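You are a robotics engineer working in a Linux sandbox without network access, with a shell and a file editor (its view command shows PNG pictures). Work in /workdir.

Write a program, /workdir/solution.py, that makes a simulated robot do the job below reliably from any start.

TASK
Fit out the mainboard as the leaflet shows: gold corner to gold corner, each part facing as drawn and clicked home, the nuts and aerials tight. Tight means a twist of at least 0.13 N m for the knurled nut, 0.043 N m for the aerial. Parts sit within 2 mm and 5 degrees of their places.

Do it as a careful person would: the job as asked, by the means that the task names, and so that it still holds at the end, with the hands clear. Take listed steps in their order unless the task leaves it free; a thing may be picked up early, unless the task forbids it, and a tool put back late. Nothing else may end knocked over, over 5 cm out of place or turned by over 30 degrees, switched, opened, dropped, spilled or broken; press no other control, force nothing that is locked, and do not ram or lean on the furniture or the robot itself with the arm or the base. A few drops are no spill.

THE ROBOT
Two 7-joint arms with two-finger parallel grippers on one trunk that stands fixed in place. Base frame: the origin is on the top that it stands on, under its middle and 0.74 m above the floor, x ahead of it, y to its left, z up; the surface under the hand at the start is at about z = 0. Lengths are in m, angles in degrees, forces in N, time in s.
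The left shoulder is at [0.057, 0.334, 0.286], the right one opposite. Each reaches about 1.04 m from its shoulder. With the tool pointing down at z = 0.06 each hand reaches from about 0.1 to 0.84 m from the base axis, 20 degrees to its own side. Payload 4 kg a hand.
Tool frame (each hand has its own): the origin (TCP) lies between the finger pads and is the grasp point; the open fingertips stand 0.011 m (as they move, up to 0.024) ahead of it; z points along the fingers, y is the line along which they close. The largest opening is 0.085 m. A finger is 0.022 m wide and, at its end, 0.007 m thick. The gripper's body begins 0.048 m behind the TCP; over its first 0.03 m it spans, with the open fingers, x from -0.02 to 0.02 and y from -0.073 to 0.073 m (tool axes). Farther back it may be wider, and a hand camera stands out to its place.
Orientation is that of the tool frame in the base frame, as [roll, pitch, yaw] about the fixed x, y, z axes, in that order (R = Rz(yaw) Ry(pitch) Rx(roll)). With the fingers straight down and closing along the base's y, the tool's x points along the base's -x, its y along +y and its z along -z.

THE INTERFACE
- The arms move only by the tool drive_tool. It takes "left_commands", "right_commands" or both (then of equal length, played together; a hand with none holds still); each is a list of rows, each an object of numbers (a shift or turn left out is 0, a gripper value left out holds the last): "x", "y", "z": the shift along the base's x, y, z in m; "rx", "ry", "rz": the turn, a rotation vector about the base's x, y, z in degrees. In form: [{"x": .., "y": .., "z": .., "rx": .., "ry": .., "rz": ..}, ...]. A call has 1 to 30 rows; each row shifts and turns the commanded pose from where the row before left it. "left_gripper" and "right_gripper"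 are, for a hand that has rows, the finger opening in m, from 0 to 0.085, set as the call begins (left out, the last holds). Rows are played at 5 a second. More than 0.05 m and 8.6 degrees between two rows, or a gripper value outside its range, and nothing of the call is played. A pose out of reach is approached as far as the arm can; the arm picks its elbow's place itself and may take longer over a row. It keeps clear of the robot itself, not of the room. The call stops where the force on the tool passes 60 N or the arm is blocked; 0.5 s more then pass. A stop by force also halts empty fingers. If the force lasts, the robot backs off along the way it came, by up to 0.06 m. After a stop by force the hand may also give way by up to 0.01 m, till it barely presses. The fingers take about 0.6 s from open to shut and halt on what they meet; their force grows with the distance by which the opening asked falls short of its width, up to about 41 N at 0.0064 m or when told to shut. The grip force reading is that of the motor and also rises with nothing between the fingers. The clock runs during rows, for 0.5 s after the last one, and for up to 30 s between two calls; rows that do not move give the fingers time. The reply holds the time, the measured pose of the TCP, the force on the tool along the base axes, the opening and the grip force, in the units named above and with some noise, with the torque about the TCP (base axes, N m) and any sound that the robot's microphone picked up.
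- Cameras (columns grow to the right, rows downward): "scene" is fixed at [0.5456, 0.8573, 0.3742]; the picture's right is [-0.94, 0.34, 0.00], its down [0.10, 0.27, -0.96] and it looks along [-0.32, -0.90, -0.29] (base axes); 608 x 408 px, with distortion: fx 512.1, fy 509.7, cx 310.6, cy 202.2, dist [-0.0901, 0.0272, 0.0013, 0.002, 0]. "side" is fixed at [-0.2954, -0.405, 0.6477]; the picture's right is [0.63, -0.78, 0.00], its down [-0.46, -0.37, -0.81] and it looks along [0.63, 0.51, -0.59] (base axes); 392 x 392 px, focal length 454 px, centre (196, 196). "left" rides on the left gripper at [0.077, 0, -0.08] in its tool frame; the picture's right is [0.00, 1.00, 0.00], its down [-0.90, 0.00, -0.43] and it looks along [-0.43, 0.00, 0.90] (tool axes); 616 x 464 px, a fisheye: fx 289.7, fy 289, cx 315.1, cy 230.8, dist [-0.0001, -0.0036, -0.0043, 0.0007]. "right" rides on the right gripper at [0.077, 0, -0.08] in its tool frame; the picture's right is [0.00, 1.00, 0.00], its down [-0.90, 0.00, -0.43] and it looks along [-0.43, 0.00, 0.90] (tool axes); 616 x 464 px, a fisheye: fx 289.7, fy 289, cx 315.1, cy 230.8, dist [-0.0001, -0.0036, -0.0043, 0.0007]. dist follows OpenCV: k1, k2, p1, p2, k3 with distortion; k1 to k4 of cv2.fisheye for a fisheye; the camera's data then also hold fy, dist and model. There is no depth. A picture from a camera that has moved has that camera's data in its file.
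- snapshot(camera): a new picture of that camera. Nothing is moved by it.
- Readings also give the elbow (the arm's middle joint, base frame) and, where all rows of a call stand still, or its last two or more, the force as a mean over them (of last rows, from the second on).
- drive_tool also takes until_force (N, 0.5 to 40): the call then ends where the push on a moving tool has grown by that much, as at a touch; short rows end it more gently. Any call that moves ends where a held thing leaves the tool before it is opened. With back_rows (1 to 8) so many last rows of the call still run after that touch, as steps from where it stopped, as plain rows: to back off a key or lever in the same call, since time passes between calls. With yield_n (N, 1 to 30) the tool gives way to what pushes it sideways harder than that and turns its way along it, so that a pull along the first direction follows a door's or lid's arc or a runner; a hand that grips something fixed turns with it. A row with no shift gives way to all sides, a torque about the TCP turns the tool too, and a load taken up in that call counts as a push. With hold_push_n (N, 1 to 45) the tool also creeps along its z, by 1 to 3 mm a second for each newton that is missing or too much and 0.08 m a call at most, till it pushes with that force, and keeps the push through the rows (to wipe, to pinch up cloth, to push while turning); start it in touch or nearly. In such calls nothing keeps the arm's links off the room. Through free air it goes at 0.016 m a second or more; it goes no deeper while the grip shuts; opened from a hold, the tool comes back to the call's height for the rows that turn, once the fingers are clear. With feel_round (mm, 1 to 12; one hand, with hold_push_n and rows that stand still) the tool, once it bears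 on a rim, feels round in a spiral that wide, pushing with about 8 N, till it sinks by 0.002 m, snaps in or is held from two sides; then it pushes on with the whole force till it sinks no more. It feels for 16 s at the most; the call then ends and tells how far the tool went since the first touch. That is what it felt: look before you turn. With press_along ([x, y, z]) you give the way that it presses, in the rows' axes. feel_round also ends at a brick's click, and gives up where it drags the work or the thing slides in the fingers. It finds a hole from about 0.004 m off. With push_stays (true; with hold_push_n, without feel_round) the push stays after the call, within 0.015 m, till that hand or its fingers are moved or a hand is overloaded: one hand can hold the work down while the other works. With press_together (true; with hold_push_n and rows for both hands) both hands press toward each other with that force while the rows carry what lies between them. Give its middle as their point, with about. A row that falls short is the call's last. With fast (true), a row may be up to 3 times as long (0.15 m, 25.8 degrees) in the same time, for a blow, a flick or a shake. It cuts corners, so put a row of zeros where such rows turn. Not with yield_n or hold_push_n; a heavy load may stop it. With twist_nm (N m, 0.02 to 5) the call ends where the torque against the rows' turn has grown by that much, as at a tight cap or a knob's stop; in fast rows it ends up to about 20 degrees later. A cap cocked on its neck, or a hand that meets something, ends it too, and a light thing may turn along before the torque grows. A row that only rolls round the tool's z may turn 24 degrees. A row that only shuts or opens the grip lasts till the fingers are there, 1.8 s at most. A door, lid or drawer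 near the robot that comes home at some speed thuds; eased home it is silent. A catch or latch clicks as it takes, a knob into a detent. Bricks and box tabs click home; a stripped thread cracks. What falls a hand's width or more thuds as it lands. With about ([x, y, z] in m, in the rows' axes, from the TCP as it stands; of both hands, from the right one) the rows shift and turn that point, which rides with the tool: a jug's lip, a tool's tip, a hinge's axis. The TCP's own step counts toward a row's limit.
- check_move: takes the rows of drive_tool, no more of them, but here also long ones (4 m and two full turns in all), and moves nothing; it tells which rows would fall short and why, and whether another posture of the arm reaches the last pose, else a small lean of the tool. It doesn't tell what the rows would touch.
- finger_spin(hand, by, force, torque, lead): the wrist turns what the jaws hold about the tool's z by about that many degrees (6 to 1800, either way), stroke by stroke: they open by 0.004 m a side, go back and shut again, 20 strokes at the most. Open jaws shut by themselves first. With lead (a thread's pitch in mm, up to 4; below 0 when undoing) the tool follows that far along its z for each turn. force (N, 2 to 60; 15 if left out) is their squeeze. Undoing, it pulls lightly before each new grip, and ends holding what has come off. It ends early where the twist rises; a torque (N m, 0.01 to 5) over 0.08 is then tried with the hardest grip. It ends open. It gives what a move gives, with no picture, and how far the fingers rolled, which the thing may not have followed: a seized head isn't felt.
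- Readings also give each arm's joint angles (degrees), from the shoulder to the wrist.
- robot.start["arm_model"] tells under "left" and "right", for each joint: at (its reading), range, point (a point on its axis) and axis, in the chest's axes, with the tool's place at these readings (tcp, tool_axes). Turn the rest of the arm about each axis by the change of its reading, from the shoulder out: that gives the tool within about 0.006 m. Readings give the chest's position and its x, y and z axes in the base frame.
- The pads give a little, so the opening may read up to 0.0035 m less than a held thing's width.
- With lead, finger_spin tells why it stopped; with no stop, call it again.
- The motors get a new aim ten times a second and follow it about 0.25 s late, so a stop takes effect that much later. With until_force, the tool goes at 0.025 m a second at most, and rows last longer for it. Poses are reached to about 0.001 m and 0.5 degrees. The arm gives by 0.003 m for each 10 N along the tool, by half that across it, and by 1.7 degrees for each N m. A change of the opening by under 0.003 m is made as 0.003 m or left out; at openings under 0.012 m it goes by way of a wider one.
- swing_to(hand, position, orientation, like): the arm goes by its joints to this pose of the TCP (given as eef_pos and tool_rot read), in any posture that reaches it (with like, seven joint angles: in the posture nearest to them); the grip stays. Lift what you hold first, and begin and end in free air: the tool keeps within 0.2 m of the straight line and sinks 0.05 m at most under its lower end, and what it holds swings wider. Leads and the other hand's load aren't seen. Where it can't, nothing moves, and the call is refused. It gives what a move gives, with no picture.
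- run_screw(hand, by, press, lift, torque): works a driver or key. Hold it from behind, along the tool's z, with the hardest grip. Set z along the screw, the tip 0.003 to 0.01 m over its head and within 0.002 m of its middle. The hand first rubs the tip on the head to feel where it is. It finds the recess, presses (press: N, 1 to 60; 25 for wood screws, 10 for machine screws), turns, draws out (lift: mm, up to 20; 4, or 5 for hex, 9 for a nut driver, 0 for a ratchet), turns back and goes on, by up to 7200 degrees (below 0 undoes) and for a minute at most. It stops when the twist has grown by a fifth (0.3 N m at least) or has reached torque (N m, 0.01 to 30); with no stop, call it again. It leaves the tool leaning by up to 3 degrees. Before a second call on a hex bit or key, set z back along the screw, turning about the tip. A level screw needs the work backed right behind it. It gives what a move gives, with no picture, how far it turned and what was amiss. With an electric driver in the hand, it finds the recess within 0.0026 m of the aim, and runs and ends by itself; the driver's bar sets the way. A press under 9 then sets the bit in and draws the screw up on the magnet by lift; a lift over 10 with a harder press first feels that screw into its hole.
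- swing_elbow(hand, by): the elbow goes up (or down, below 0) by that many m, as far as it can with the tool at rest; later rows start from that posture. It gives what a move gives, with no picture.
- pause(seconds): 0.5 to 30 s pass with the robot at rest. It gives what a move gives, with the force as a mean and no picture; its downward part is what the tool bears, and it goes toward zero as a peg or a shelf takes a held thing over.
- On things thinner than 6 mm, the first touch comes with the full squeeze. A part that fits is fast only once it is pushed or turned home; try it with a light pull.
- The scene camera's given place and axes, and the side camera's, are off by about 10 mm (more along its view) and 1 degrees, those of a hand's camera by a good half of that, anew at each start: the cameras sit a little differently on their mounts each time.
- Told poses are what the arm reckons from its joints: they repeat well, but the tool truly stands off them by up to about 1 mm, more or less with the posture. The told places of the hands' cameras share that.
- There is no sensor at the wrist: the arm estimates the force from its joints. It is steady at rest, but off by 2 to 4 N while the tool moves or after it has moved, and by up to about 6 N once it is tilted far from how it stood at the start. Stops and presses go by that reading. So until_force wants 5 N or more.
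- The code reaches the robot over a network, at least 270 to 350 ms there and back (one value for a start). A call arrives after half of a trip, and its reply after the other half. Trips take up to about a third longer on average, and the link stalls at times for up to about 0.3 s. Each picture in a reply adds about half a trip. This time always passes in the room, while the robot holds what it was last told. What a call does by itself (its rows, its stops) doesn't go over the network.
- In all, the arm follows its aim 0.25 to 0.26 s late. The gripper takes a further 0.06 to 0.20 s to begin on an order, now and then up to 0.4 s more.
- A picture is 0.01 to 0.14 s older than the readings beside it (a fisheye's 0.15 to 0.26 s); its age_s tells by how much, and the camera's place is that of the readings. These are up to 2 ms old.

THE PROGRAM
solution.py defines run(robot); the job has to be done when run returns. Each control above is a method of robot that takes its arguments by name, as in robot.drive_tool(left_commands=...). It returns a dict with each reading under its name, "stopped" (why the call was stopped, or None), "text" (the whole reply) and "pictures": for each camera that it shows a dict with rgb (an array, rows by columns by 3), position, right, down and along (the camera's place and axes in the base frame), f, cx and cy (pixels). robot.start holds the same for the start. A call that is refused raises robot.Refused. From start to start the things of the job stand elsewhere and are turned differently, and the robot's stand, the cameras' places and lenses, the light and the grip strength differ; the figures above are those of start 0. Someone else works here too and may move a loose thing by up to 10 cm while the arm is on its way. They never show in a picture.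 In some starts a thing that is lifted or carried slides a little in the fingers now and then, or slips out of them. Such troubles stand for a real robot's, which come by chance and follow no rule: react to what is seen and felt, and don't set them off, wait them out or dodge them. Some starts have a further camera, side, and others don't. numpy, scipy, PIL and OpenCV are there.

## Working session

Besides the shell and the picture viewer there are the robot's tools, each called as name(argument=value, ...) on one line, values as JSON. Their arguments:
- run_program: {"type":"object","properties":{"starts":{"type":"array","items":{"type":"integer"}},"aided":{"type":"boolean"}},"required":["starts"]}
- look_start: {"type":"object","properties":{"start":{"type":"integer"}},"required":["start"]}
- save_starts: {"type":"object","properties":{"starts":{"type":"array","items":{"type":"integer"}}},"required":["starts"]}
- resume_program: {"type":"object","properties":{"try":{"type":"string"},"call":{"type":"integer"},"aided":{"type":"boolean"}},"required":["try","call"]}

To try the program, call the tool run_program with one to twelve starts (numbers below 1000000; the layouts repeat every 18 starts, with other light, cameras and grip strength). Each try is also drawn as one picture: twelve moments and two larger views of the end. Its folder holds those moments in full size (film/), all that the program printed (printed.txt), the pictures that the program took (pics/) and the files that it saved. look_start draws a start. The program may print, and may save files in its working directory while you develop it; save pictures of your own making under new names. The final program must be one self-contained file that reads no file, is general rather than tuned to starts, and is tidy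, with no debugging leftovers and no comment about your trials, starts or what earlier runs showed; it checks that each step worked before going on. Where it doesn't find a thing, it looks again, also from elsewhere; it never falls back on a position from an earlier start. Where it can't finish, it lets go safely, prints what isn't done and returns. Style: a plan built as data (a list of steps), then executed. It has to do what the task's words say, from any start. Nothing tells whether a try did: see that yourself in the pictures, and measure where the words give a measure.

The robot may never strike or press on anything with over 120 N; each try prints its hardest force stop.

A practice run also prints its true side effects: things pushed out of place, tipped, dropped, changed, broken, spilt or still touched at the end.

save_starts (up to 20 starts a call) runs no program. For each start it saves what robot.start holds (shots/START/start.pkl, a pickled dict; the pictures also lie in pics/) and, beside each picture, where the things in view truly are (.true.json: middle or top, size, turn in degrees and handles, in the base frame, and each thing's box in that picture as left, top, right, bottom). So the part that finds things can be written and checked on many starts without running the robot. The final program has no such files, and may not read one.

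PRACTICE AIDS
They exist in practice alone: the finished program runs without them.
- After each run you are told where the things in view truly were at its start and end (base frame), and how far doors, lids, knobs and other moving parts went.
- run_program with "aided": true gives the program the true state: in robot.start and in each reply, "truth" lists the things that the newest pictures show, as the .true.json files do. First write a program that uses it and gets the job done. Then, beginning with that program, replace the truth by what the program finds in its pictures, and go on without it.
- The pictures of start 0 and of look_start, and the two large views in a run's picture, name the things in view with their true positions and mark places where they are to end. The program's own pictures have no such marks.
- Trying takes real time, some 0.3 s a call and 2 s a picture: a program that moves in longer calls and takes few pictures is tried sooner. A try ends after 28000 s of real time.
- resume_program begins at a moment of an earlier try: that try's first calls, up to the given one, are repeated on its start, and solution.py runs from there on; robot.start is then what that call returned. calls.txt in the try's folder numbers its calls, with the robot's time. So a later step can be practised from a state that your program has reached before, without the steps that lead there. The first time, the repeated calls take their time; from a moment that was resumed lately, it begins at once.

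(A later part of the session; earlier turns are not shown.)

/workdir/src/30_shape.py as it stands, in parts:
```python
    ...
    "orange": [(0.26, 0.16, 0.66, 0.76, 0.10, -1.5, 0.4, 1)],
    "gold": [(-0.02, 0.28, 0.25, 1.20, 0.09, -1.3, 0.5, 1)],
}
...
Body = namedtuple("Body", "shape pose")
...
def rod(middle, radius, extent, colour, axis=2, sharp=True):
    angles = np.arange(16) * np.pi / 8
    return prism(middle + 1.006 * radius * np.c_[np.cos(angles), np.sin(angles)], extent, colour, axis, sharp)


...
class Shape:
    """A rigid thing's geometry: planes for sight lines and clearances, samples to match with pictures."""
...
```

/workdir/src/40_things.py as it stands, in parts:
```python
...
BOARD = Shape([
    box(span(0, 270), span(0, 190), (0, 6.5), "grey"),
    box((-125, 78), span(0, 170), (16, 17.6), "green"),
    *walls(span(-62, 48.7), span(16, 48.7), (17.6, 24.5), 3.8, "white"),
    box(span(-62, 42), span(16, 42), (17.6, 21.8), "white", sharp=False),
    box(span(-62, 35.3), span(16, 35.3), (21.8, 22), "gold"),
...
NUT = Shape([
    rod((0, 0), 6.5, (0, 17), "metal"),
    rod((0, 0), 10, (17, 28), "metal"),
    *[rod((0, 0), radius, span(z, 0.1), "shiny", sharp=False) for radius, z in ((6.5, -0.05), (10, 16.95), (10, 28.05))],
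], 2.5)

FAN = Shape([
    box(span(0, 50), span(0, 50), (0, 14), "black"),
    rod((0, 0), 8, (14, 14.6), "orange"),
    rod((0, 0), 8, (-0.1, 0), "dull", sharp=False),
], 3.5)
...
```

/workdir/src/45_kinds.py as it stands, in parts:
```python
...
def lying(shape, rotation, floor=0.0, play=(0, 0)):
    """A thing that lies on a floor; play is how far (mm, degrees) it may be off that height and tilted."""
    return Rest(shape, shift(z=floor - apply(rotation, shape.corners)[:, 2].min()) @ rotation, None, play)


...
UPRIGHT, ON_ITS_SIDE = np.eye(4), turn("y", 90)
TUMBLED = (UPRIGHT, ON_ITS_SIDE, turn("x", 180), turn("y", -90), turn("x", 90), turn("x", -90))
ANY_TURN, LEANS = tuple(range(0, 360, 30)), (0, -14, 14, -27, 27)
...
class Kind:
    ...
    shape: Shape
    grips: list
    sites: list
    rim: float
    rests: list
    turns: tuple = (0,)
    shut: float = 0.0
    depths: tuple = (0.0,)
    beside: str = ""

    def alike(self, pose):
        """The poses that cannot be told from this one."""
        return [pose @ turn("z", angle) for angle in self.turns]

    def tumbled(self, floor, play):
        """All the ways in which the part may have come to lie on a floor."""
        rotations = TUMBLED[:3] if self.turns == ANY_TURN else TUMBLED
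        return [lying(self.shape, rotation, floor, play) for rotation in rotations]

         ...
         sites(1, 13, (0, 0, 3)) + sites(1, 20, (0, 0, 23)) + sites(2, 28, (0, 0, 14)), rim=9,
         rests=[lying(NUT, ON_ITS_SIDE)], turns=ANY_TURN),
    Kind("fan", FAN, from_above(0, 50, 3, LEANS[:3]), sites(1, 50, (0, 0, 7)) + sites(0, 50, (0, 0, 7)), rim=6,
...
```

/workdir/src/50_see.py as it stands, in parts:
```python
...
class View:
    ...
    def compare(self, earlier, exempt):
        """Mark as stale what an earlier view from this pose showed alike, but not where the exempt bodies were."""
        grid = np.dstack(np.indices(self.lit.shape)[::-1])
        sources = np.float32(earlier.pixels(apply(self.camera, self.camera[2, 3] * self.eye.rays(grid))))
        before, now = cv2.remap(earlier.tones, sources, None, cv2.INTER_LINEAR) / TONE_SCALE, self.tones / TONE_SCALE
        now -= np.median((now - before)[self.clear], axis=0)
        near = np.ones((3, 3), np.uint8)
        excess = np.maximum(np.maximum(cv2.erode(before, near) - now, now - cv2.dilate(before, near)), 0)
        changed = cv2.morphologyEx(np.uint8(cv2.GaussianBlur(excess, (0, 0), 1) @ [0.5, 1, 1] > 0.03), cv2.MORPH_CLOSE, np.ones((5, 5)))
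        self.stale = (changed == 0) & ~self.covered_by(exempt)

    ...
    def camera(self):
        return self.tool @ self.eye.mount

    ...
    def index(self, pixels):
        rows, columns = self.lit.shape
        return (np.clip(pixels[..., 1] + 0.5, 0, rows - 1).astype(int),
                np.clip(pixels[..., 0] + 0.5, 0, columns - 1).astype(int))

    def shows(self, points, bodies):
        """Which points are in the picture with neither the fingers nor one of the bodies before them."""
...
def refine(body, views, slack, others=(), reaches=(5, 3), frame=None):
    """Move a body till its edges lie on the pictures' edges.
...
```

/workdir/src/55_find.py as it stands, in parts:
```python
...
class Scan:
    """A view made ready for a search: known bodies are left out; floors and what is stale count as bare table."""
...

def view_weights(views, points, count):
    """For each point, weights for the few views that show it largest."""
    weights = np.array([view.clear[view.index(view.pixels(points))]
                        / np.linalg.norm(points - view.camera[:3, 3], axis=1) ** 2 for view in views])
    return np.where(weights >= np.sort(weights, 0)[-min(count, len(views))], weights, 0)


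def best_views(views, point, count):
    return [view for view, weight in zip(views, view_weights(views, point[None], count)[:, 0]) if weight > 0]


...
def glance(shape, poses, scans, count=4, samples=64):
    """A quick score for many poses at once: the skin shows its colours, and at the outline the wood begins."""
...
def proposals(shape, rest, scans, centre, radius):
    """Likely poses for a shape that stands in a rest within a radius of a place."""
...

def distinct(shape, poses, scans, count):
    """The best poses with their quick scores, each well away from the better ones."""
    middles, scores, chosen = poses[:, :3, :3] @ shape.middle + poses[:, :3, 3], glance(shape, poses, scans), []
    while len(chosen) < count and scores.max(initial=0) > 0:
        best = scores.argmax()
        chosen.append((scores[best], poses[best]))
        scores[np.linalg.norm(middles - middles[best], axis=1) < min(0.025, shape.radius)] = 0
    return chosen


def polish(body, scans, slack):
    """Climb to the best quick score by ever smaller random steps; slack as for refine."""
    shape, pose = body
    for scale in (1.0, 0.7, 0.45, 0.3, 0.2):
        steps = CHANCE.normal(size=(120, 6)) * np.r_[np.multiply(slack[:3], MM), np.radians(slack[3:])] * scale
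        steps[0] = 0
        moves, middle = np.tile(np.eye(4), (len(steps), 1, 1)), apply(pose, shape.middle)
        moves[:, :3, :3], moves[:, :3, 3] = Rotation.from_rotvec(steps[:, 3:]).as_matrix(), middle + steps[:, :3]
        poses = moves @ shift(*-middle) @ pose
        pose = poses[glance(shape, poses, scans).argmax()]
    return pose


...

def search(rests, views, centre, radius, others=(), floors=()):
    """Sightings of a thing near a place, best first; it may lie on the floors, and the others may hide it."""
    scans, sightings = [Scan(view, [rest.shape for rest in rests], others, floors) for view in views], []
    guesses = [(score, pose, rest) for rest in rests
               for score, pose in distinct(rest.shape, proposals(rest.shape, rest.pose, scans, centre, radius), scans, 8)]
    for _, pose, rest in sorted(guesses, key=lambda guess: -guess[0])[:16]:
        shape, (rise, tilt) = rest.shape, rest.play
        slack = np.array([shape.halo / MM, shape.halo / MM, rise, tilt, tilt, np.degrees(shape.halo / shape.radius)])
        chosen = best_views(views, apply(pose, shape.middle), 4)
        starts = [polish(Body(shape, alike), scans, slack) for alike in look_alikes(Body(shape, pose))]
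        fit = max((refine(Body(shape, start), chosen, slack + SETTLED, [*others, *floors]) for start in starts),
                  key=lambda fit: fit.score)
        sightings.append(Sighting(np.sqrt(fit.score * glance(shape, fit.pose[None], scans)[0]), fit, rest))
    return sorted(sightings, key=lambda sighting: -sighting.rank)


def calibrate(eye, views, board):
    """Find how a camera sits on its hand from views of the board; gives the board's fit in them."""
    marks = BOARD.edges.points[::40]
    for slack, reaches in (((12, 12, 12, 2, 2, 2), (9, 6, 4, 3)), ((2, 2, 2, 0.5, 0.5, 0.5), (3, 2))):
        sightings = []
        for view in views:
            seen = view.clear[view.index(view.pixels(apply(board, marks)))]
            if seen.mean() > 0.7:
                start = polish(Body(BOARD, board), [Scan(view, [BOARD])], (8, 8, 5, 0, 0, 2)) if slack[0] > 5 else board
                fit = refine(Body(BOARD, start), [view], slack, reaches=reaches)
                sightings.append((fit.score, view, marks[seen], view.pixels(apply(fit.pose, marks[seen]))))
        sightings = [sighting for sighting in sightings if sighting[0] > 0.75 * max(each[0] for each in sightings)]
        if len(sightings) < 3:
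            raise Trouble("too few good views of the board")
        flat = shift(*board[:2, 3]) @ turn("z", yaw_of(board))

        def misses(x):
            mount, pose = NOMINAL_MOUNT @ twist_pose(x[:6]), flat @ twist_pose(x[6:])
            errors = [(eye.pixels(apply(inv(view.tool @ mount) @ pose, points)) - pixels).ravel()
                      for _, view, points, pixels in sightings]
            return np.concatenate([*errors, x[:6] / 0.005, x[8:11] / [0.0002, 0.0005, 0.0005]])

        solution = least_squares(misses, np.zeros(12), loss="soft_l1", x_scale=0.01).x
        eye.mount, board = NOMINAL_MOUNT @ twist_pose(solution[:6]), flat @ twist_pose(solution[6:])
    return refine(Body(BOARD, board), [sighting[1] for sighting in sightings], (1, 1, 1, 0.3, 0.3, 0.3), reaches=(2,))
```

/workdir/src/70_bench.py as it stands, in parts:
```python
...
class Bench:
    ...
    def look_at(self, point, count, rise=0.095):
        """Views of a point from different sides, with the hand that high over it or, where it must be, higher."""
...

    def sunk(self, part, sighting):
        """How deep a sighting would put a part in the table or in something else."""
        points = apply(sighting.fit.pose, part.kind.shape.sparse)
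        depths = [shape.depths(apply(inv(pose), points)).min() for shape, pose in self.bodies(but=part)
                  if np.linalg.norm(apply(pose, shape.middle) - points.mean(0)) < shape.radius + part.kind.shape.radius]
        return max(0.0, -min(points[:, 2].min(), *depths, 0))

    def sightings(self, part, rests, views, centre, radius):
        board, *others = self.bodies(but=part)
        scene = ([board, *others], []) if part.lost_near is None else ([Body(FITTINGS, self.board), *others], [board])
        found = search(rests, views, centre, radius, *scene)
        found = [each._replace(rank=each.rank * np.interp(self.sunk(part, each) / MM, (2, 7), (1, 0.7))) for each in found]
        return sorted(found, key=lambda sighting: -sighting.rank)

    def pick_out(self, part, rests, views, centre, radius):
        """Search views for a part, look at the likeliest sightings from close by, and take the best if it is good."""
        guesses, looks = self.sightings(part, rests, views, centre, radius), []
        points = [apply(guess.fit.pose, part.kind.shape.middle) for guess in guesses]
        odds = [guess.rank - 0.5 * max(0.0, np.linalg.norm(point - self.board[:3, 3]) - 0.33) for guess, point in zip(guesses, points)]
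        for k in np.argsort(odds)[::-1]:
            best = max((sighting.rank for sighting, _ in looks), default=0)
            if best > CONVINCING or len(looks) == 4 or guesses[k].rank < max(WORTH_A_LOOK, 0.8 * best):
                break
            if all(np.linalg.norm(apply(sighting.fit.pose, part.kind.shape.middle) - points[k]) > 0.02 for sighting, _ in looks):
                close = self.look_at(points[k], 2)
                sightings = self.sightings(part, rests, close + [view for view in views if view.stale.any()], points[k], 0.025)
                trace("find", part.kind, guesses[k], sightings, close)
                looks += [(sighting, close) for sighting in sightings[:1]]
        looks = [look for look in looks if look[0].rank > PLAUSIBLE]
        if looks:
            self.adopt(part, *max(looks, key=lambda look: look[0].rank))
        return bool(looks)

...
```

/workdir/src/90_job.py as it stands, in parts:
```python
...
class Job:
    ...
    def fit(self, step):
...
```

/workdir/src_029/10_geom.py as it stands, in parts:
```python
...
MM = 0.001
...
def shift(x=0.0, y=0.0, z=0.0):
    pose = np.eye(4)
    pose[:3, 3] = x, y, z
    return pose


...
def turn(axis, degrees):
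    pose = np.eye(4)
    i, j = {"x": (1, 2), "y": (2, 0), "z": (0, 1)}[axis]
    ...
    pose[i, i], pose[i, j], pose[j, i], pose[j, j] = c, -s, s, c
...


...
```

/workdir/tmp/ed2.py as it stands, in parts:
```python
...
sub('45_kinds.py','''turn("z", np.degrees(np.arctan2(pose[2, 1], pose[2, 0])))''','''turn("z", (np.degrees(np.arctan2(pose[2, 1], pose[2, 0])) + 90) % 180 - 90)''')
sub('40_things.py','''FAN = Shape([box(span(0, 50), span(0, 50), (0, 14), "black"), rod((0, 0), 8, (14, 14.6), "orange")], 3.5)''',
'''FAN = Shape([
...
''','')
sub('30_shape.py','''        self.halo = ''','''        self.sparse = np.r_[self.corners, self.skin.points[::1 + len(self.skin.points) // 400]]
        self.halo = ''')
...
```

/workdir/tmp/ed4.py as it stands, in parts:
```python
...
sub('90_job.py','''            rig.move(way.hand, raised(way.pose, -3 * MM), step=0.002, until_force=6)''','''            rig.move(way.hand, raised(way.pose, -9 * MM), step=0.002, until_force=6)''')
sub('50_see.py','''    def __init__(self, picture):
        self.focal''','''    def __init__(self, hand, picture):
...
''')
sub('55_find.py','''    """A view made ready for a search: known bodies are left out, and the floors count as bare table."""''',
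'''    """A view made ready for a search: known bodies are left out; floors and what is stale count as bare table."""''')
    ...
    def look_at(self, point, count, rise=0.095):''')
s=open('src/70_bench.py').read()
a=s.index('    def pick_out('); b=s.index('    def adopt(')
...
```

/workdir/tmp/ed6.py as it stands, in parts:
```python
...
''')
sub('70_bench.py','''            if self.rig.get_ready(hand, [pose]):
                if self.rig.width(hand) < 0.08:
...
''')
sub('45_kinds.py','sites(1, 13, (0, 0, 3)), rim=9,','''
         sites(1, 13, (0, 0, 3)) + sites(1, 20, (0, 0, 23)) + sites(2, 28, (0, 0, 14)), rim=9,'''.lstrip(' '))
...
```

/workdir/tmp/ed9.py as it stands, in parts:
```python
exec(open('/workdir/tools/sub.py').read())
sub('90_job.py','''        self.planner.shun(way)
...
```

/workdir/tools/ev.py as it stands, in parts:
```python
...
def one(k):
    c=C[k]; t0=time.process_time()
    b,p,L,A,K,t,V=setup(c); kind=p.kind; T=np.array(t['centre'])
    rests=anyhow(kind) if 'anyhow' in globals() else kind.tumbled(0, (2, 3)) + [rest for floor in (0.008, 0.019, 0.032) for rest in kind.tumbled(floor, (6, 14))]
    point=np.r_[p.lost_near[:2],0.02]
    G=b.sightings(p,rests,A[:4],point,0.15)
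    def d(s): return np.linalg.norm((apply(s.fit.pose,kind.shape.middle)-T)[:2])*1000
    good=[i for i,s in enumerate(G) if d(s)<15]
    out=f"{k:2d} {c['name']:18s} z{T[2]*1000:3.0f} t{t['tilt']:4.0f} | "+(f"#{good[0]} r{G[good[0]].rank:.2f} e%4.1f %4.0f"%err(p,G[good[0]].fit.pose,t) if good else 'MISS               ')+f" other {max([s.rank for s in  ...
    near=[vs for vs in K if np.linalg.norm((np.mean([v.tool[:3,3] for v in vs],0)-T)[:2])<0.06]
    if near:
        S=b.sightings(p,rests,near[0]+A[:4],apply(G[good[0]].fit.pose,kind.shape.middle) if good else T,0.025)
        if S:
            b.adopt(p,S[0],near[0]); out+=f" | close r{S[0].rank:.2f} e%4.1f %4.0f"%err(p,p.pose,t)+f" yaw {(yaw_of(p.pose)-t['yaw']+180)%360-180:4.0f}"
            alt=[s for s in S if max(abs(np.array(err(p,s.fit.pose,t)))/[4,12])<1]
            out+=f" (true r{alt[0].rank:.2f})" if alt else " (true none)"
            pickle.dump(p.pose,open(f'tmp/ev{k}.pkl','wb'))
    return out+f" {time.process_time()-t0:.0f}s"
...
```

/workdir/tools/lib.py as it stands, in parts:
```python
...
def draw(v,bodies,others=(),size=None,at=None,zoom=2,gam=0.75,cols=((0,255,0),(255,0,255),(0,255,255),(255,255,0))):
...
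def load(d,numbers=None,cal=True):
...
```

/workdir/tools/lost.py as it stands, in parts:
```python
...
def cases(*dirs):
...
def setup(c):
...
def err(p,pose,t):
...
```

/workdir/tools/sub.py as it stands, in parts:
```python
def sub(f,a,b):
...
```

View /workdir/tmp/a.png

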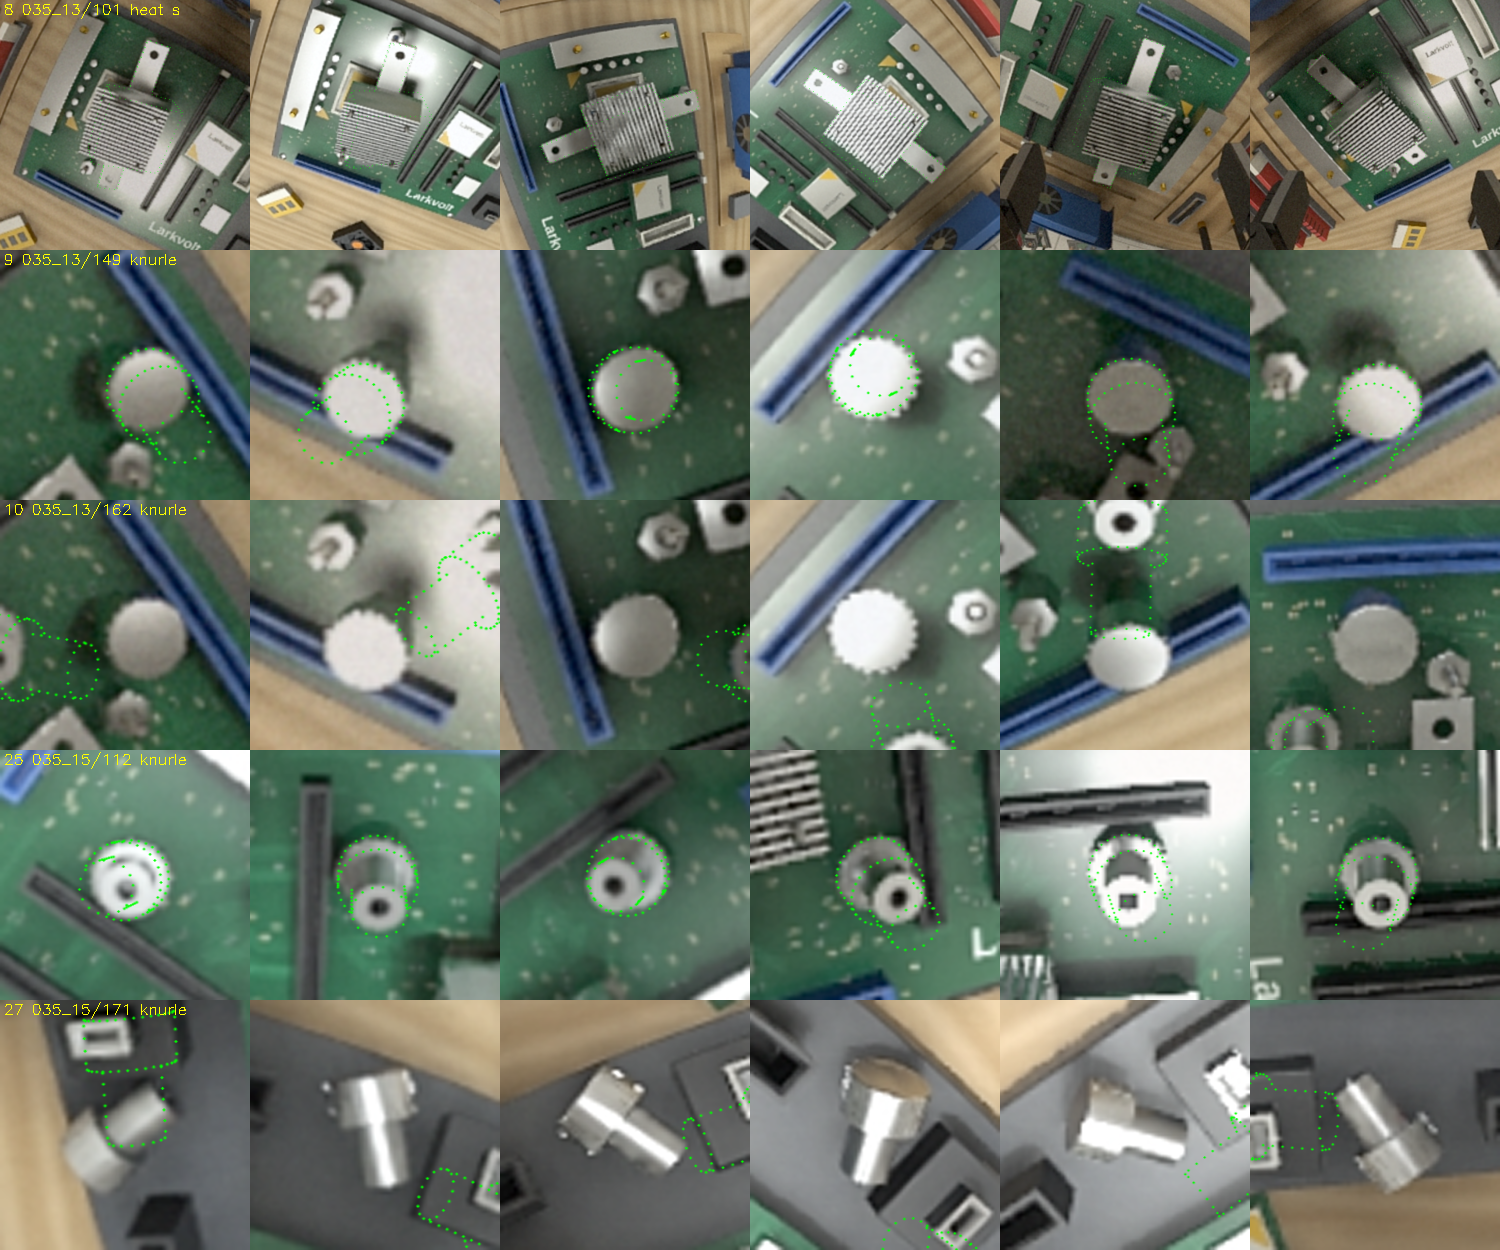

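```bash
cd /workdir && cp -r src src_035 && cat tools/sub.py && python3 - <<'E'
exec(open('/workdir/tools/sub.py').read())
sub('55_find.py','''def view_weights(''','''class Ground:
    """What a thing may lie on: the tops of the known bodies. The mounts bear it too, but it may stick in them."""
    CELL, CORNER, CELLS = 2 * MM, np.array([-0.3, -0.9]), (900, 650)

    def __init__(self, bodies, mounts=()):
        window = np.ones((5, 5), np.uint8)
        self.lowest, self.highest = cv2.erode(self.tops(bodies), window), cv2.dilate(self.tops([*bodies, *mounts]), window)

    def cells(self, points):
        return np.int32(np.clip(np.rint((points[..., :2] - self.CORNER) / self.CELL), 0, np.subtract(self.CELLS[::-1], 1)))

    def tops(self, bodies):
        heights = np.zeros(self.CELLS, np.float32)
        for block in sorted((apply(pose, block) for shape, pose in bodies for block in shape.blocks), key=lambda block: block[:, 2].max()):
            cv2.fillConvexPoly(heights, cv2.convexHull(self.cells(block)), float(block[:, 2].max()))
        return heights

    def odds(self, shape, poses):
        """How likely poses are, for neither floating nor being sunk in something."""
        points = shape.sparse[::1 + len(shape.sparse) // 200] @ poses[:, :3, :3].transpose(0, 2, 1) + poses[:, None, :3, 3]
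        columns, rows = np.moveaxis(self.cells(points), -1, 0)
        depth = (self.lowest[rows, columns] - points[..., 2]).max(1)
        gap = (points[..., 2] - self.highest[rows, columns]).min(1)
        return np.interp(np.maximum(depth, gap) / MM, (1.5, 8), (1, 0.5))


def view_weights(''')
sub('55_find.py','''def distinct(shape, poses, scans, count):
    """The best poses with their quick scores, each well away from the better ones."""
    middles, scores, chosen = poses[:, :3, :3] @ shape.middle + poses[:, :3, 3], glance(shape, poses, scans), []''','''def distinct(shape, poses, rate, count):
    """The best poses with their quick scores, each well away from the better ones."""
    middles, scores, chosen = poses[:, :3, :3] @ shape.middle + poses[:, :3, 3], rate(shape, poses), []''')
sub('55_find.py','def polish(body, scans, slack):','def polish(body, rate, slack):')
sub('55_find.py','pose = poses[glance(shape, poses, scans).argmax()]','pose = poses[rate(shape, poses).argmax()]')
sub('55_find.py','''def search(rests, views, centre, radius, others=(), floors=()):
    """Sightings of a thing near a place, best first; it may lie on the floors, and the others may hide it."""
    scans, sightings = [Scan(view, [rest.shape for rest in rests], others, floors) for view in views], []
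    guesses = [(score, pose, rest) for rest in rests
               for score, pose in distinct(rest.shape, proposals(rest.shape, rest.pose, scans, centre, radius), scans, 8)]''','''def search(rests, views, centre, radius, others=(), floors=(), ground=None):
    """Sightings of a thing near a place, best first; it may lie on the floors, and the others may hide it."""
    scans, sightings = [Scan(view, [rest.shape for rest in rests], others, floors) for view in views], []

    def rate(shape, poses):
        return glance(shape, poses, scans) * (ground.odds(shape, poses) if ground and len(poses) else 1)

    guesses = [(score, pose, rest) for rest in rests
               for score, pose in distinct(rest.shape, proposals(rest.shape, rest.pose, scans, centre, radius), rate, 8)]''')
sub('55_find.py','polish(Body(shape, alike), scans, slack)','polish(Body(shape, alike), rate, slack)')
sub('55_find.py','fit.score * glance(shape, fit.pose[None], scans)[0]','fit.score * rate(shape, fit.pose[None])[0]')
sub('55_find.py','''                start = polish(Body(BOARD, board), [Scan(view, [BOARD])], (8, 8, 5, 0, 0, 2)) if slack[0] > 5 else board''','''                start = board
                if slack[0] > 5:
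                    start = polish(Body(BOARD, board), partial(glance, scans=[Scan(view, [BOARD])]), (8, 8, 5, 0, 0, 2))''')
s=open('src/70_bench.py').read()
a=s.index('    def sunk('); b=s.index('    def pick_out(')
s=s[:a]+'''    def sightings(self, part, rests, views, centre, radius):
        board, *others = self.bodies(but=part)
        if part.lost_near is None:
            return search(rests, views, centre, radius, [board, *others])
        return search(rests, views, centre, radius, others, [board], Ground([board, *others], [part.holder] * bool(part.holder)))

'''+s[b:]
open('src/70_bench.py','w').write(s)
sub('70_bench.py','''                close = self.look_at(points[k], 2)
                sightings = self.sightings(part, rests, close + [view for view in views if view.stale.any()], points[k], 0.025)''','''                close = self.look_at(points[k], 2) + [view for view in best_views(views, points[k], 4) if view.stale.any()]
                sightings = self.sightings(part, rests, close, points[k], 0.025)''')
E
sed -i 's/b.adopt(p,S\[0\],near\[0\])/b.adopt(p,S[0],near[0]+A[:4])/' tools/ev.py
export OMP_NUM_THREADS=1 OPENBLAS_NUM_THREADS=1; time python3 tools/ev.py '035_*'
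```

```text
def sub(f,a,b):
    f='/workdir/src/'+f if '/' not in f else f
    s=open(f).read(); assert s.count(a)==1,(f,s.count(a),a); open(f,'w').write(s.replace(a,b))
 0 035_12/47 proces   z 10 t   3 | #0 r0.55 e 1.1    2 other 0.30 | close r0.55 e 1.1   -3 yaw    1 (true r0.55) 10s
 1 035_12/91 heat s   z 46 t  17 | #0 r0.65 e 1.7   -1 other 0.35 | close r0.61 e 1.4   -1 yaw -179 (true r0.61) 12s
 2 035_12/105 knurle  z  9 t  78 | #0 r0.53 e 0.8    0 other 0.35 | close r0.55 e 0.9   -1 yaw -135 (true r0.55) 12s
 3 035_12/114 knurle  z  9 t  78 | #0 r0.44 e 1.1   -1 other 0.29 | close r0.51 e 0.4   -2 yaw -136 (true r0.51) 11s
 4 035_12/153 fan     z 50 t  73 | #0 r0.64 e 1.3   -0 other 0.28 | close r0.64 e 0.6   -0 yaw -180 (true r0.64) 9s
 5 035_12/192 memory  z 29 t  90 | #0 r0.58 e 0.4    4 other 0.38 | close r0.58 e 0.5    0 yaw  -93 (true r0.58) 18s
 6 035_12/201 memory  z 25 t  72 | #0 r0.40 e 9.1   61 other 0.33 | close r0.38 e 1.6    3 yaw   -0 (true r0.34) 15s
 7 035_13/49 proces   z 28 t   1 | #0 r0.48 e 1.1    0 other 0.37 | close r0.54 e 1.2   -1 yaw   -1 (true r0.54) 11s
 8 035_13/101 heat s  z 46 t  11 | #0 r0.64 e 1.9    0 other 0.35 | close r0.61 e 2.2   -0 yaw    0 (true r0.61) 13s
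 9 035_13/149 knurle  z 32 t   0 | #3 r0.42 e18.3  173 other 0.47 | close r0.46 e 8.0   51 yaw  177 (true r0.38) 10s
10 035_13/162 knurle  z 32 t   0 | MISS                other 0.43 | close r0.44 e33.5  131 yaw  128 (true none) 8s
11 035_13/266 fan     z  8 t   0 | #0 r0.55 e 1.1    1 other 0.39 | close r0.64 e 0.7    0 yaw  -90 (true r0.64) 8s
12 035_14/45 proces   z 25 t   0 | #0 r0.54 e 1.4    2 other 0.21 5s
13 035_14/96 heat s   z 19 t   0 | #0 r0.61 e 1.2    1 other 0.34 | close r0.63 e 0.6    0 yaw    0 (true r0.63) 11s
14 035_14/109 knurle  z  9 t  78 | #0 r0.47 e 0.7    8 other 0.28 | close r0.48 e 0.4    3 yaw  107 (true r0.48) 10s
15 035_14/118 knurle  z  9 t  78 | #0 r0.50 e 1.1    1 other 0.22 | close r0.50 e 2.3    1 yaw -135 (true r0.50) 9s
16 035_14/143 fan     z 37 t   8 | #0 r0.57 e 0.9   -1 other 0.43 | close r0.53 e 0.8   -0 yaw  180 (true r0.53) 10s
17 035_14/156 memory  z 25 t  69 | #0 r0.64 e 1.1    2 other 0.42 | close r0.65 e 1.2    2 yaw    0 (true r0.65) 17s
18 035_14/165 memory  z 28 t  83 | #0 r0.62 e 0.1    3 other 0.47 | close r0.57 e 0.2    0 yaw    0 (true r0.57) 16s
19 035_14/183 memory  z  4 t  90 | #0 r0.65 e 1.3    2 other 0.49 | close r0.64 e 1.0    0 yaw  104 (true r0.64) 13s
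20 035_14/252 power   z 11 t 107 | #0 r0.64 e 1.5    6 other 0.28 | close r0.61 e 1.4    7 yaw   -2 (true r0.61) 12s
21 035_14/267 graphi  z 16 t  68 | #0 r0.50 e 1.9   -0 other 0.37 | close r0.47 e 5.6   12 yaw    1 (true none) 11s
22 035_15/45 proces   z 21 t   0 | #0 r0.52 e 0.5    2 other 0.00 | close r0.55 e 0.4    0 yaw   -0 (true r0.55) 9s
23 035_15/54 proces   z  3 t   0 | #0 r0.54 e 0.4    4 other 0.30 | close r0.60 e 0.2    0 yaw    0 (true r0.60) 10s
24 035_15/97 heat s   z 19 t   0 | #0 r0.57 e 1.1    0 other 0.48 | close r0.60 e 0.1    0 yaw -180 (true r0.60) 11s
25 035_15/112 knurle  z 32 t 180 | #0 r0.57 e 8.4   -9 other 0.26 | close r0.56 e 9.1  -10 yaw -101 (true none) 10s
26 035_15/139 knurle  z 10 t  90 | #0 r0.57 e 1.8   -2 other 0.30 | close r0.58 e 1.4   -0 yaw   90 (true r0.58) 10s
27 035_15/171 knurle  z 17 t  78 | #2 r0.37 e13.1  -55 other 0.39 | close r0.35 e19.3    1 yaw  131 (true none) 12s
28 035_15/243 fan     z  8 t   0 | #0 r0.64 e 2.2  179 other 0.34 | close r0.64 e 1.7  180 yaw  180 (true r0.59) 9s
29 035_15/270 fan     z  8 t 180 | #0 r0.83 e 2.0   -1 other 0.61 | close r0.81 e 1.5   -0 yaw  -90 (true r0.81) 9s
30 035_15/285 memory  z 31 t  80 | #0 r0.71 e 1.1   -1 other 0.49 | close r0.68 e 0.9   -1 yaw   -0 (true r0.68) 20s
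31 035_15/300 memory  z 23 t   7 | #0 r0.51 e 2.8    8 other 0.38 | close r0.49 e 1.6    2 yaw    0 (true r0.49) 14s
32 035_15/315 power   z 30 t  98 | #0 r0.67 e 1.1    4 other 0.30 | close r0.67 e 0.9    5 yaw   16 (true r0.67) 12s
33 035_15/330 graphi  z 15 t  87 | #0 r0.76 e 1.0   -0 other 0.40 | close r0.71 e 1.2    3 yaw    0 (true r0.71) 12s
real	3m18.685s
user	6m28.285s
sys	0m2.952s
```

```bash
cd /workdir && cat > tmp/r1.py <<'E'
exec(open('/workdir/tools/lost.py').read())
C=cases(*sorted(glob.glob('runs/035_*'))); ims=[]
for k in map(int,sys.argv[1:]):
    c=C[k]; b,p,L,A,K,t,V=setup(c); T=np.array(t['centre']); S=p.kind.shape
    near=[vs for vs in K if np.linalg.norm((np.mean([v.tool[:3,3] for v in vs],0)-T)[:2])<0.06]
    views=near[0]+A[:4]
    board,*others=b.bodies(but=p); G=Ground([board,*others],[p.holder]*bool(p.holder)); scans=[Scan(v,[S],others,[board]) for v in views]
    cands=[shift(*T)@turn('z',y)@turn(ax,t['tilt'])@shift(*-S.middle) for y in range(0,360,10) for ax in 'xy']
    g=glance(S,np.array(cands),scans); true=cands[g.argmax()]
    for name,pose in (('true',true),('found',pickle.load(open(f'tmp/ev{k}.pkl','rb')))):
        for vs in (best_views(views,T,4),views):
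            f=refine(Body(S,pose),vs,(1,1,1,2,2,2),[board,*others])
            print(k,name,len(vs),f"s{f.score:.2f} o{f.outline:.2f} c{f.colour:.2f} g{glance(S,f.pose[None],scans)[0]:.2f} odds{G.odds(S,f.pose[None])[0]:.2f}",np.round(err(p,f.pose,t),1))
    row=[]
    for v,sc in zip(views,scans):
        px=int(np.clip(2.6*max(S.radius,0.025)*290/np.linalg.norm(v.camera[:3,3]-T),60,400))
        keep=v.rgb; v.rgb=np.where(v.stale[...,None],keep//3,keep)
        im=draw(v,[Body(S,true)],size=px,at=T,zoom=4); row.append(cv2.resize(im,(250,250),interpolation=cv2.INTER_AREA))
    ims.append(np.hstack(row))
cv2.imwrite('tmp/a.png',np.vstack(ims))
E
python3 tmp/r1.py 6 9 21 25 27 28
```

```text
6 true 4 s0.24 o0.14 c0.41 g0.39 odds0.50 [1.6 1.1]
6 true 5 s0.25 o0.15 c0.42 g0.39 odds0.50 [1.8 2.4]
6 found 4 s0.58 o0.47 c0.73 g0.57 odds1.00 [1.5 0. ]
6 found 5 s0.59 o0.48 c0.72 g0.57 odds1.00 [ 1.3 -0.2]
9 true 4 s0.44 o0.41 c0.46 g0.28 odds1.00 [0.8 1. ]
9 true 6 s0.41 o0.38 c0.44 g0.27 odds1.00 [0.9 1. ]
9 found 4 s0.39 o0.28 c0.55 g0.50 odds0.93 [ 8.  51.2]
9 found 6 s0.36 o0.25 c0.53 g0.47 odds0.96 [ 8.4 51.1]
21 true 4 s0.70 o0.55 c0.89 g0.39 odds1.00 [ 1.6 -0.3]
21 true 6 s0.70 o0.55 c0.89 g0.39 odds1.00 [ 1.6 -0.3]
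21 found 4 s0.53 o0.37 c0.76 g0.42 odds1.00 [ 6.1 12.5]
21 found 6 s0.54 o0.37 c0.77 g0.42 odds1.00 [ 6.5 12.6]
25 true 4 s0.51 o0.44 c0.59 g0.30 odds1.00 [ 0.7 -0.1]
25 true 6 s0.52 o0.47 c0.58 g0.30 odds1.00 [ 0.8 -0.4]
25 found 4 s0.51 o0.38 c0.68 g0.62 odds1.00 [ 9.3 -9.9]
25 found 6 s0.51 o0.38 c0.68 g0.63 odds1.00 [ 9.  -9.4]
27 true 4 s0.55 o0.33 c0.93 g0.18 odds1.00 [ 0.3 -0.2]
27 true 6 s0.55 o0.33 c0.93 g0.18 odds1.00 [ 0.3 -0.3]
27 found 4 s0.38 o0.15 c0.91 g0.33 odds1.00 [19.1  0.9]
27 found 6 s0.36 o0.15 c0.88 g0.33 odds1.00 [19.2  0.9]
28 true 4 s0.60 o0.60 c0.59 g0.57 odds1.00 [1.2 0.5]
28 true 6 s0.59 o0.59 c0.59 g0.57 odds1.00 [1.2 0.6]
28 found 4 s0.66 o0.67 c0.66 g0.61 odds1.00 [  1.7 179.6]
28 found 6 s0.66 o0.65 c0.67 g0.61 odds1.00 [  1.7 179.6]Traceback (most recent call last):
  File "/workdir/tmp/r1.py", line 20, in <module>
    cv2.imwrite('tmp/a.png',np.vstack(ims))
                            ~~~~~~~~~^^^^^
    return _nx.concatenate(arrs, 0, dtype=dtype, casting=casting)
           ~~~~~~~~~~~~~~~^^^^^^^^^^^^^^^^^^^^^^^^^^^^^^^^^^^^^^^
ValueError: all the input array dimensions except for the concatenation axis must match exactly, but along dimension 1, the array at index 0 has size 1250 and the array at index 1 has size 1500
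```

```bash
cd /workdir && sed -i 's/ims.append(np.hstack(row))/ims.append(np.hstack((row*2)[:6]))/' tmp/r1.py && python3 tmp/r1.py 6 21 25 27 28 >/dev/null
```

```text
(no output)
```

View /workdir/tmp/a.png

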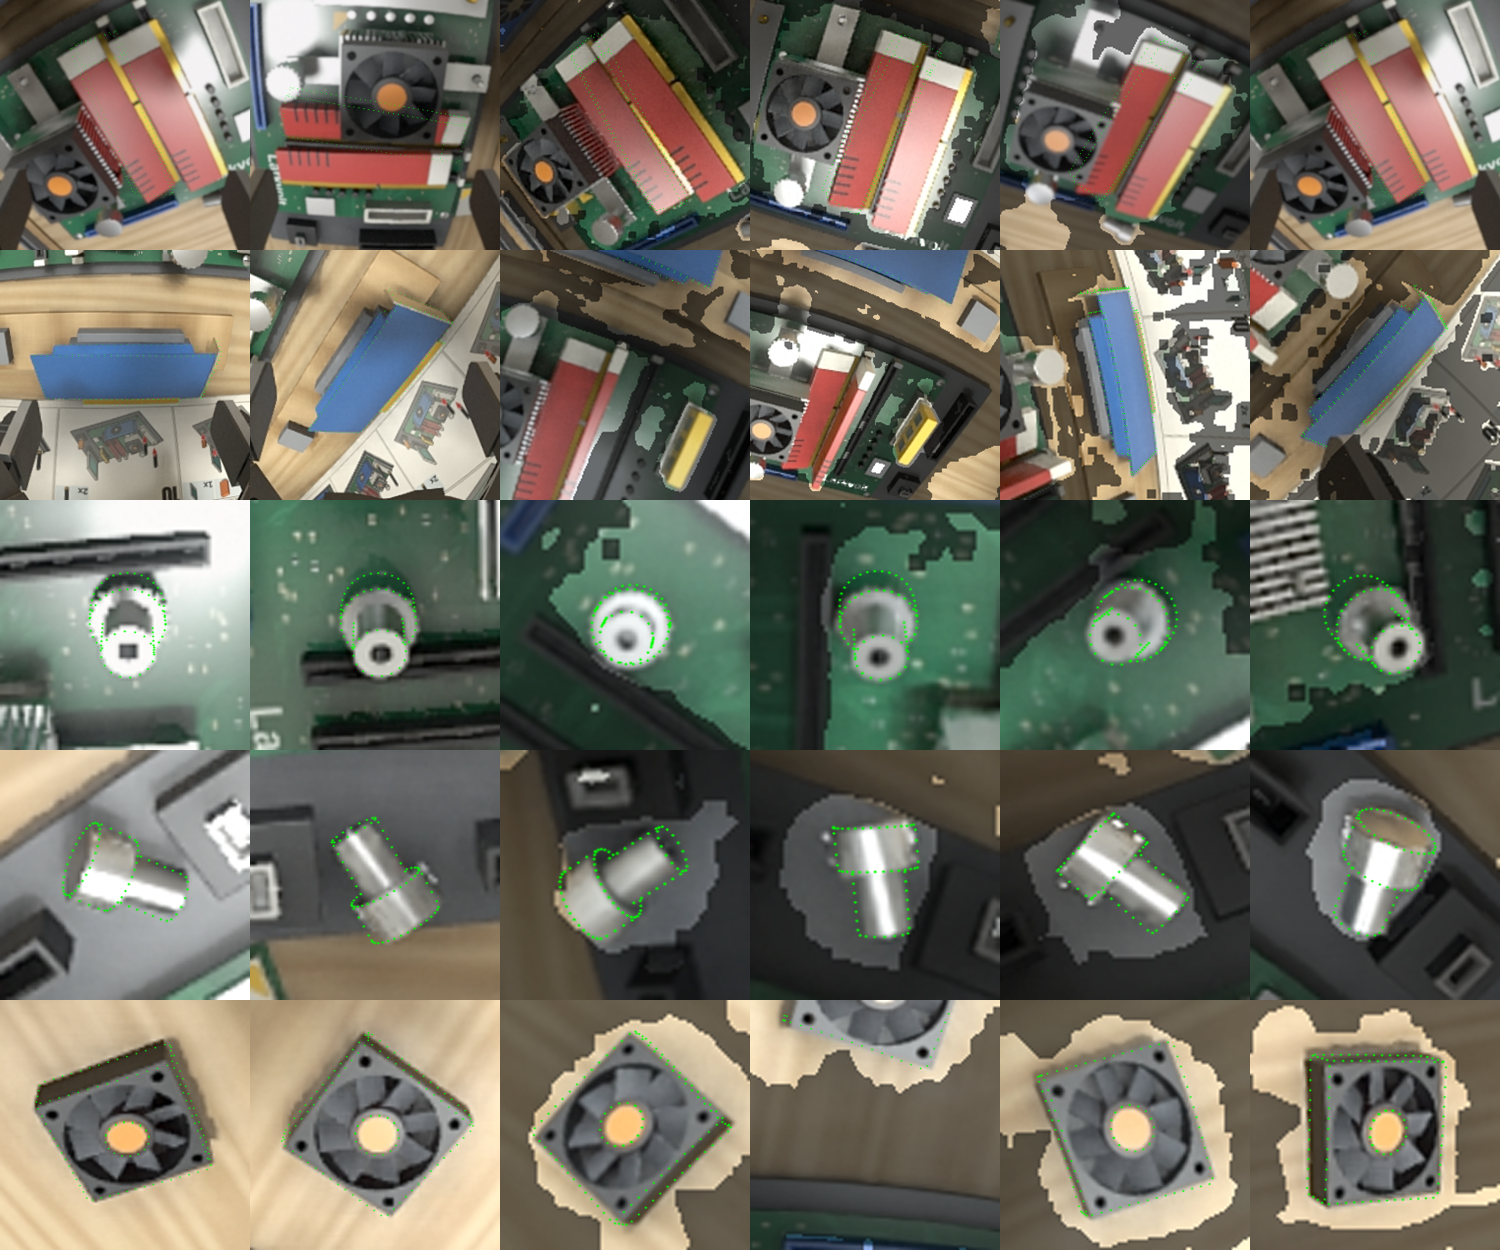

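```bash
cd /workdir && python3 - <<'E'
exec(open('/workdir/tools/sub.py').read())
sub('30_shape.py','''    "gold": [''','''    "amber": [(0.26, 0.16, 0.66, 0.76, 0.10, -1.5, 0.4, 1), (0.00, 0.00, 0.26, 0.30, 0.07, -0.2, 0.6, 0.9)],
    "dark": [(-0.20, -0.28, 0.05, 0.05, 0.08, -3.0, -0.5, 1)],
    "gold": [''')
sub('40_things.py','''(14, 14.6), "orange"),
    rod((0, 0), 8, (-0.1, 0), "dull", sharp=False),''','''(14, 14.6), "amber"),
    rod((0, 0), 8, (-0.1, 0), "dark", sharp=False),''')
sub('40_things.py','''FAN = Shape([''','''# A nut that stands on either end mirrors the floor in its sides; this much of it still shows.
NUT_ON_END = [Shape([rod((0, 0), 0.5, (0, 27.5), "shiny", sharp=False), rod((0, 0), 10, (27.5, 28), "metal")], 2),
              Shape([rod((0, 0), 6.5, (0, 17), "metal"), rod((0, 0), 10, (17, 17.5), "metal"),
                     rod((0, 0), 0.5, (17.5, 28), "shiny", sharp=False)], 2)]

FAN = Shape([''')
sub('45_kinds.py','''    beside: str = ""
''','''    beside: str = ""
    on_end: tuple = ()
''')
sub('45_kinds.py','''        rotations = TUMBLED[:3] if self.turns == ANY_TURN else TUMBLED
        return [lying(self.shape, rotation, floor, play) for rotation in rotations]''','''        shapes = [*(self.on_end or [self.shape] * 2), *[self.shape] * (1 if self.turns == ANY_TURN else 4)]
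        return [lying(shape, rotation, floor, play) for shape, rotation in zip(shapes, TUMBLED)]''')
sub('45_kinds.py','TUMBLED = (UPRIGHT, ON_ITS_SIDE, turn("x", 180),','TUMBLED = (UPRIGHT, turn("x", 180), ON_ITS_SIDE,')
sub('45_kinds.py','rests=[lying(NUT, ON_ITS_SIDE)], turns=ANY_TURN),','rests=[lying(NUT, ON_ITS_SIDE)], turns=ANY_TURN, on_end=NUT_ON_END),')
sub('50_see.py','''        excess = np.maximum(np.maximum(cv2.erode(before, near) - now, now - cv2.dilate(before, near)), 0)
        changed = cv2.morphologyEx(np.uint8(cv2.GaussianBlur(excess, (0, 0), 1) @ [0.5, 1, 1] > 0.03), cv2.MORPH_CLOSE, np.ones((5, 5)))''','''        less, more = np.maximum(cv2.erode(before, near) - now, 0), np.maximum(now - cv2.dilate(before, near), 0)
        change = cv2.GaussianBlur(less @ [0.12, 1, 1] + more @ [0.4, 1, 1], (0, 0), 1)
        changed = cv2.morphologyEx(np.uint8(change > 0.03), cv2.MORPH_CLOSE, np.ones((5, 5)))''')
sub('70_bench.py','''                sightings = self.sightings(part, rests, close, points[k], 0.025)''','''                as_guessed = guesses[k].rest._replace(pose=guesses[k].fit.pose, play=(1, 2))
                sightings = self.sightings(part, [*rests, as_guessed], close, points[k], 0.025)''')
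sub('tools/ev.py' if 0 else '/workdir/tools/ev.py','''S=b.sightings(p,rests,near[0]''','''S=b.sightings(p,rests+[G[i].rest._replace(pose=G[i].fit.pose,play=(1,2)) for i in good[:1]],near[0]''')
E
export OMP_NUM_THREADS=1 OPENBLAS_NUM_THREADS=1; time python3 tools/ev.py '035_*'
```

```text
 0 035_12/47 proces   z 10 t   3 | #0 r0.56 e 1.2    2 other 0.30 | close r0.56 e 1.3   -3 yaw    1 (true r0.56) 9s
 1 035_12/91 heat s   z 46 t  17 | #0 r0.67 e 1.7   -1 other 0.35 | close r0.62 e 1.4   -1 yaw -179 (true r0.62) 10s
 2 035_12/105 knurle  z  9 t  78 | #0 r0.55 e 0.8    1 other 0.36 | close r0.55 e 1.0    2 yaw -135 (true r0.55) 9s
 3 035_12/114 knurle  z  9 t  78 | #0 r0.48 e 1.2   -1 other 0.30 | close r0.51 e 0.4   -1 yaw -136 (true r0.51) 7s
 4 035_12/153 fan     z 50 t  73 | #0 r0.64 e 1.3   -0 other 0.34 | close r0.64 e 0.6   -0 yaw -180 (true r0.64) 10s
 5 035_12/192 memory  z 29 t  90 | #0 r0.58 e 0.4    4 other 0.42 | close r0.60 e 0.4    0 yaw -104 (true r0.60) 18s
 6 035_12/201 memory  z 25 t  72 | #0 r0.40 e 9.1   61 other 0.33 | close r0.39 e 1.6    3 yaw   -0 (true r0.38) 15s
 7 035_13/49 proces   z 28 t   1 | #0 r0.48 e 1.1    0 other 0.29 | close r0.54 e 1.2   -1 yaw   -1 (true r0.54) 11s
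 8 035_13/101 heat s  z 46 t  11 | #0 r0.65 e 1.8    0 other 0.35 | close r0.61 e 2.2   -0 yaw    0 (true r0.61) 11s
 9 035_13/149 knurle  z 32 t   0 | #0 r0.57 e 2.0    6 other 0.51 | close r0.63 e 1.2    6 yaw  108 (true r0.63) 9s
10 035_13/162 knurle  z 32 t   0 | MISS                other 0.64 | close r0.46 e42.1    0 yaw  149 (true none) 9s
11 035_13/266 fan     z  8 t   0 | #0 r0.56 e 1.1    1 other 0.40 | close r0.64 e 0.7    0 yaw  -90 (true r0.64) 11s
12 035_14/45 proces   z 25 t   0 | #0 r0.56 e 1.4    2 other 0.00 6s
13 035_14/96 heat s   z 19 t   0 | #0 r0.60 e 1.3    1 other 0.36 | close r0.63 e 0.6    0 yaw    0 (true r0.63) 11s
14 035_14/109 knurle  z  9 t  78 | #0 r0.49 e 0.7   -4 other 0.32 | close r0.49 e 0.7   -5 yaw  107 (true r0.49) 10s
15 035_14/118 knurle  z  9 t  78 | #0 r0.50 e 1.2    1 other 0.22 | close r0.51 e 2.3    1 yaw -135 (true r0.51) 9s
16 035_14/143 fan     z 37 t   8 | #0 r0.59 e 0.9   -1 other 0.41 | close r0.54 e 0.8   -0 yaw  -91 (true r0.54) 9s
17 035_14/156 memory  z 25 t  69 | #0 r0.64 e 1.1    3 other 0.42 | close r0.65 e 1.2    2 yaw    0 (true r0.65) 14s
18 035_14/165 memory  z 28 t  83 | #0 r0.62 e 0.1    3 other 0.40 | close r0.57 e 0.2    0 yaw    0 (true r0.57) 15s
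19 035_14/183 memory  z  4 t  90 | #0 r0.65 e 1.2    2 other 0.49 | close r0.64 e 1.1    0 yaw  102 (true r0.64) 14s
20 035_14/252 power   z 11 t 107 | #0 r0.66 e 1.4    5 other 0.30 | close r0.62 e 1.4    7 yaw   -2 (true r0.62) 12s
21 035_14/267 graphi  z 16 t  68 | #0 r0.51 e 1.9   -0 other 0.40 | close r0.52 e 1.6   -0 yaw    0 (true r0.52) 10s
22 035_15/45 proces   z 21 t   0 | #0 r0.53 e 0.5    1 other 0.00 | close r0.56 e 0.4    0 yaw   -0 (true r0.56) 9s
23 035_15/54 proces   z  3 t   0 | #0 r0.56 e 0.4    4 other 0.30 | close r0.60 e 0.2    0 yaw    0 (true r0.60) 8s
24 035_15/97 heat s   z 19 t   0 | #0 r0.57 e 0.8    1 other 0.48 | close r0.60 e 0.1    0 yaw    0 (true r0.60) 7s
25 035_15/112 knurle  z 32 t 180 | #0 r0.71 e 0.9   -1 other 0.25 | close r0.66 e 0.8   -0 yaw -149 (true r0.66) 10s
26 035_15/139 knurle  z 10 t  90 | #0 r0.57 e 1.4   -1 other 0.36 | close r0.59 e 1.5   -0 yaw   90 (true r0.59) 11s
27 035_15/171 knurle  z 17 t  78 | #0 r0.56 e 0.5   -0 other 0.37 | close r0.36 e16.8   21 yaw   45 (true none) 11s
28 035_15/243 fan     z  8 t   0 | #0 r0.68 e 1.9    1 other 0.35 | close r0.68 e 1.2    0 yaw   -0 (true r0.68) 9s
29 035_15/270 fan     z  8 t 180 | #0 r0.85 e 1.7   -1 other 0.62 | close r0.80 e 1.5   -0 yaw    0 (true r0.80) 9s
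30 035_15/285 memory  z 31 t  80 | #0 r0.71 e 1.1   -1 other 0.53 | close r0.68 e 0.9   -1 yaw   -0 (true r0.68) 17s
31 035_15/300 memory  z 23 t   7 | #0 r0.52 e 2.8    8 other 0.38 | close r0.49 e 1.6    2 yaw    0 (true r0.49) 12s
32 035_15/315 power   z 30 t  98 | #0 r0.68 e 1.1    4 other 0.28 | close r0.67 e 0.9    5 yaw   15 (true r0.67) 13s
33 035_15/330 graphi  z 15 t  87 | #0 r0.77 e 1.0   -0 other 0.41 | close r0.71 e 1.2    3 yaw    0 (true r0.71) 12s
real	3m8.587s
user	6m8.021s
sys	0m2.733s
```

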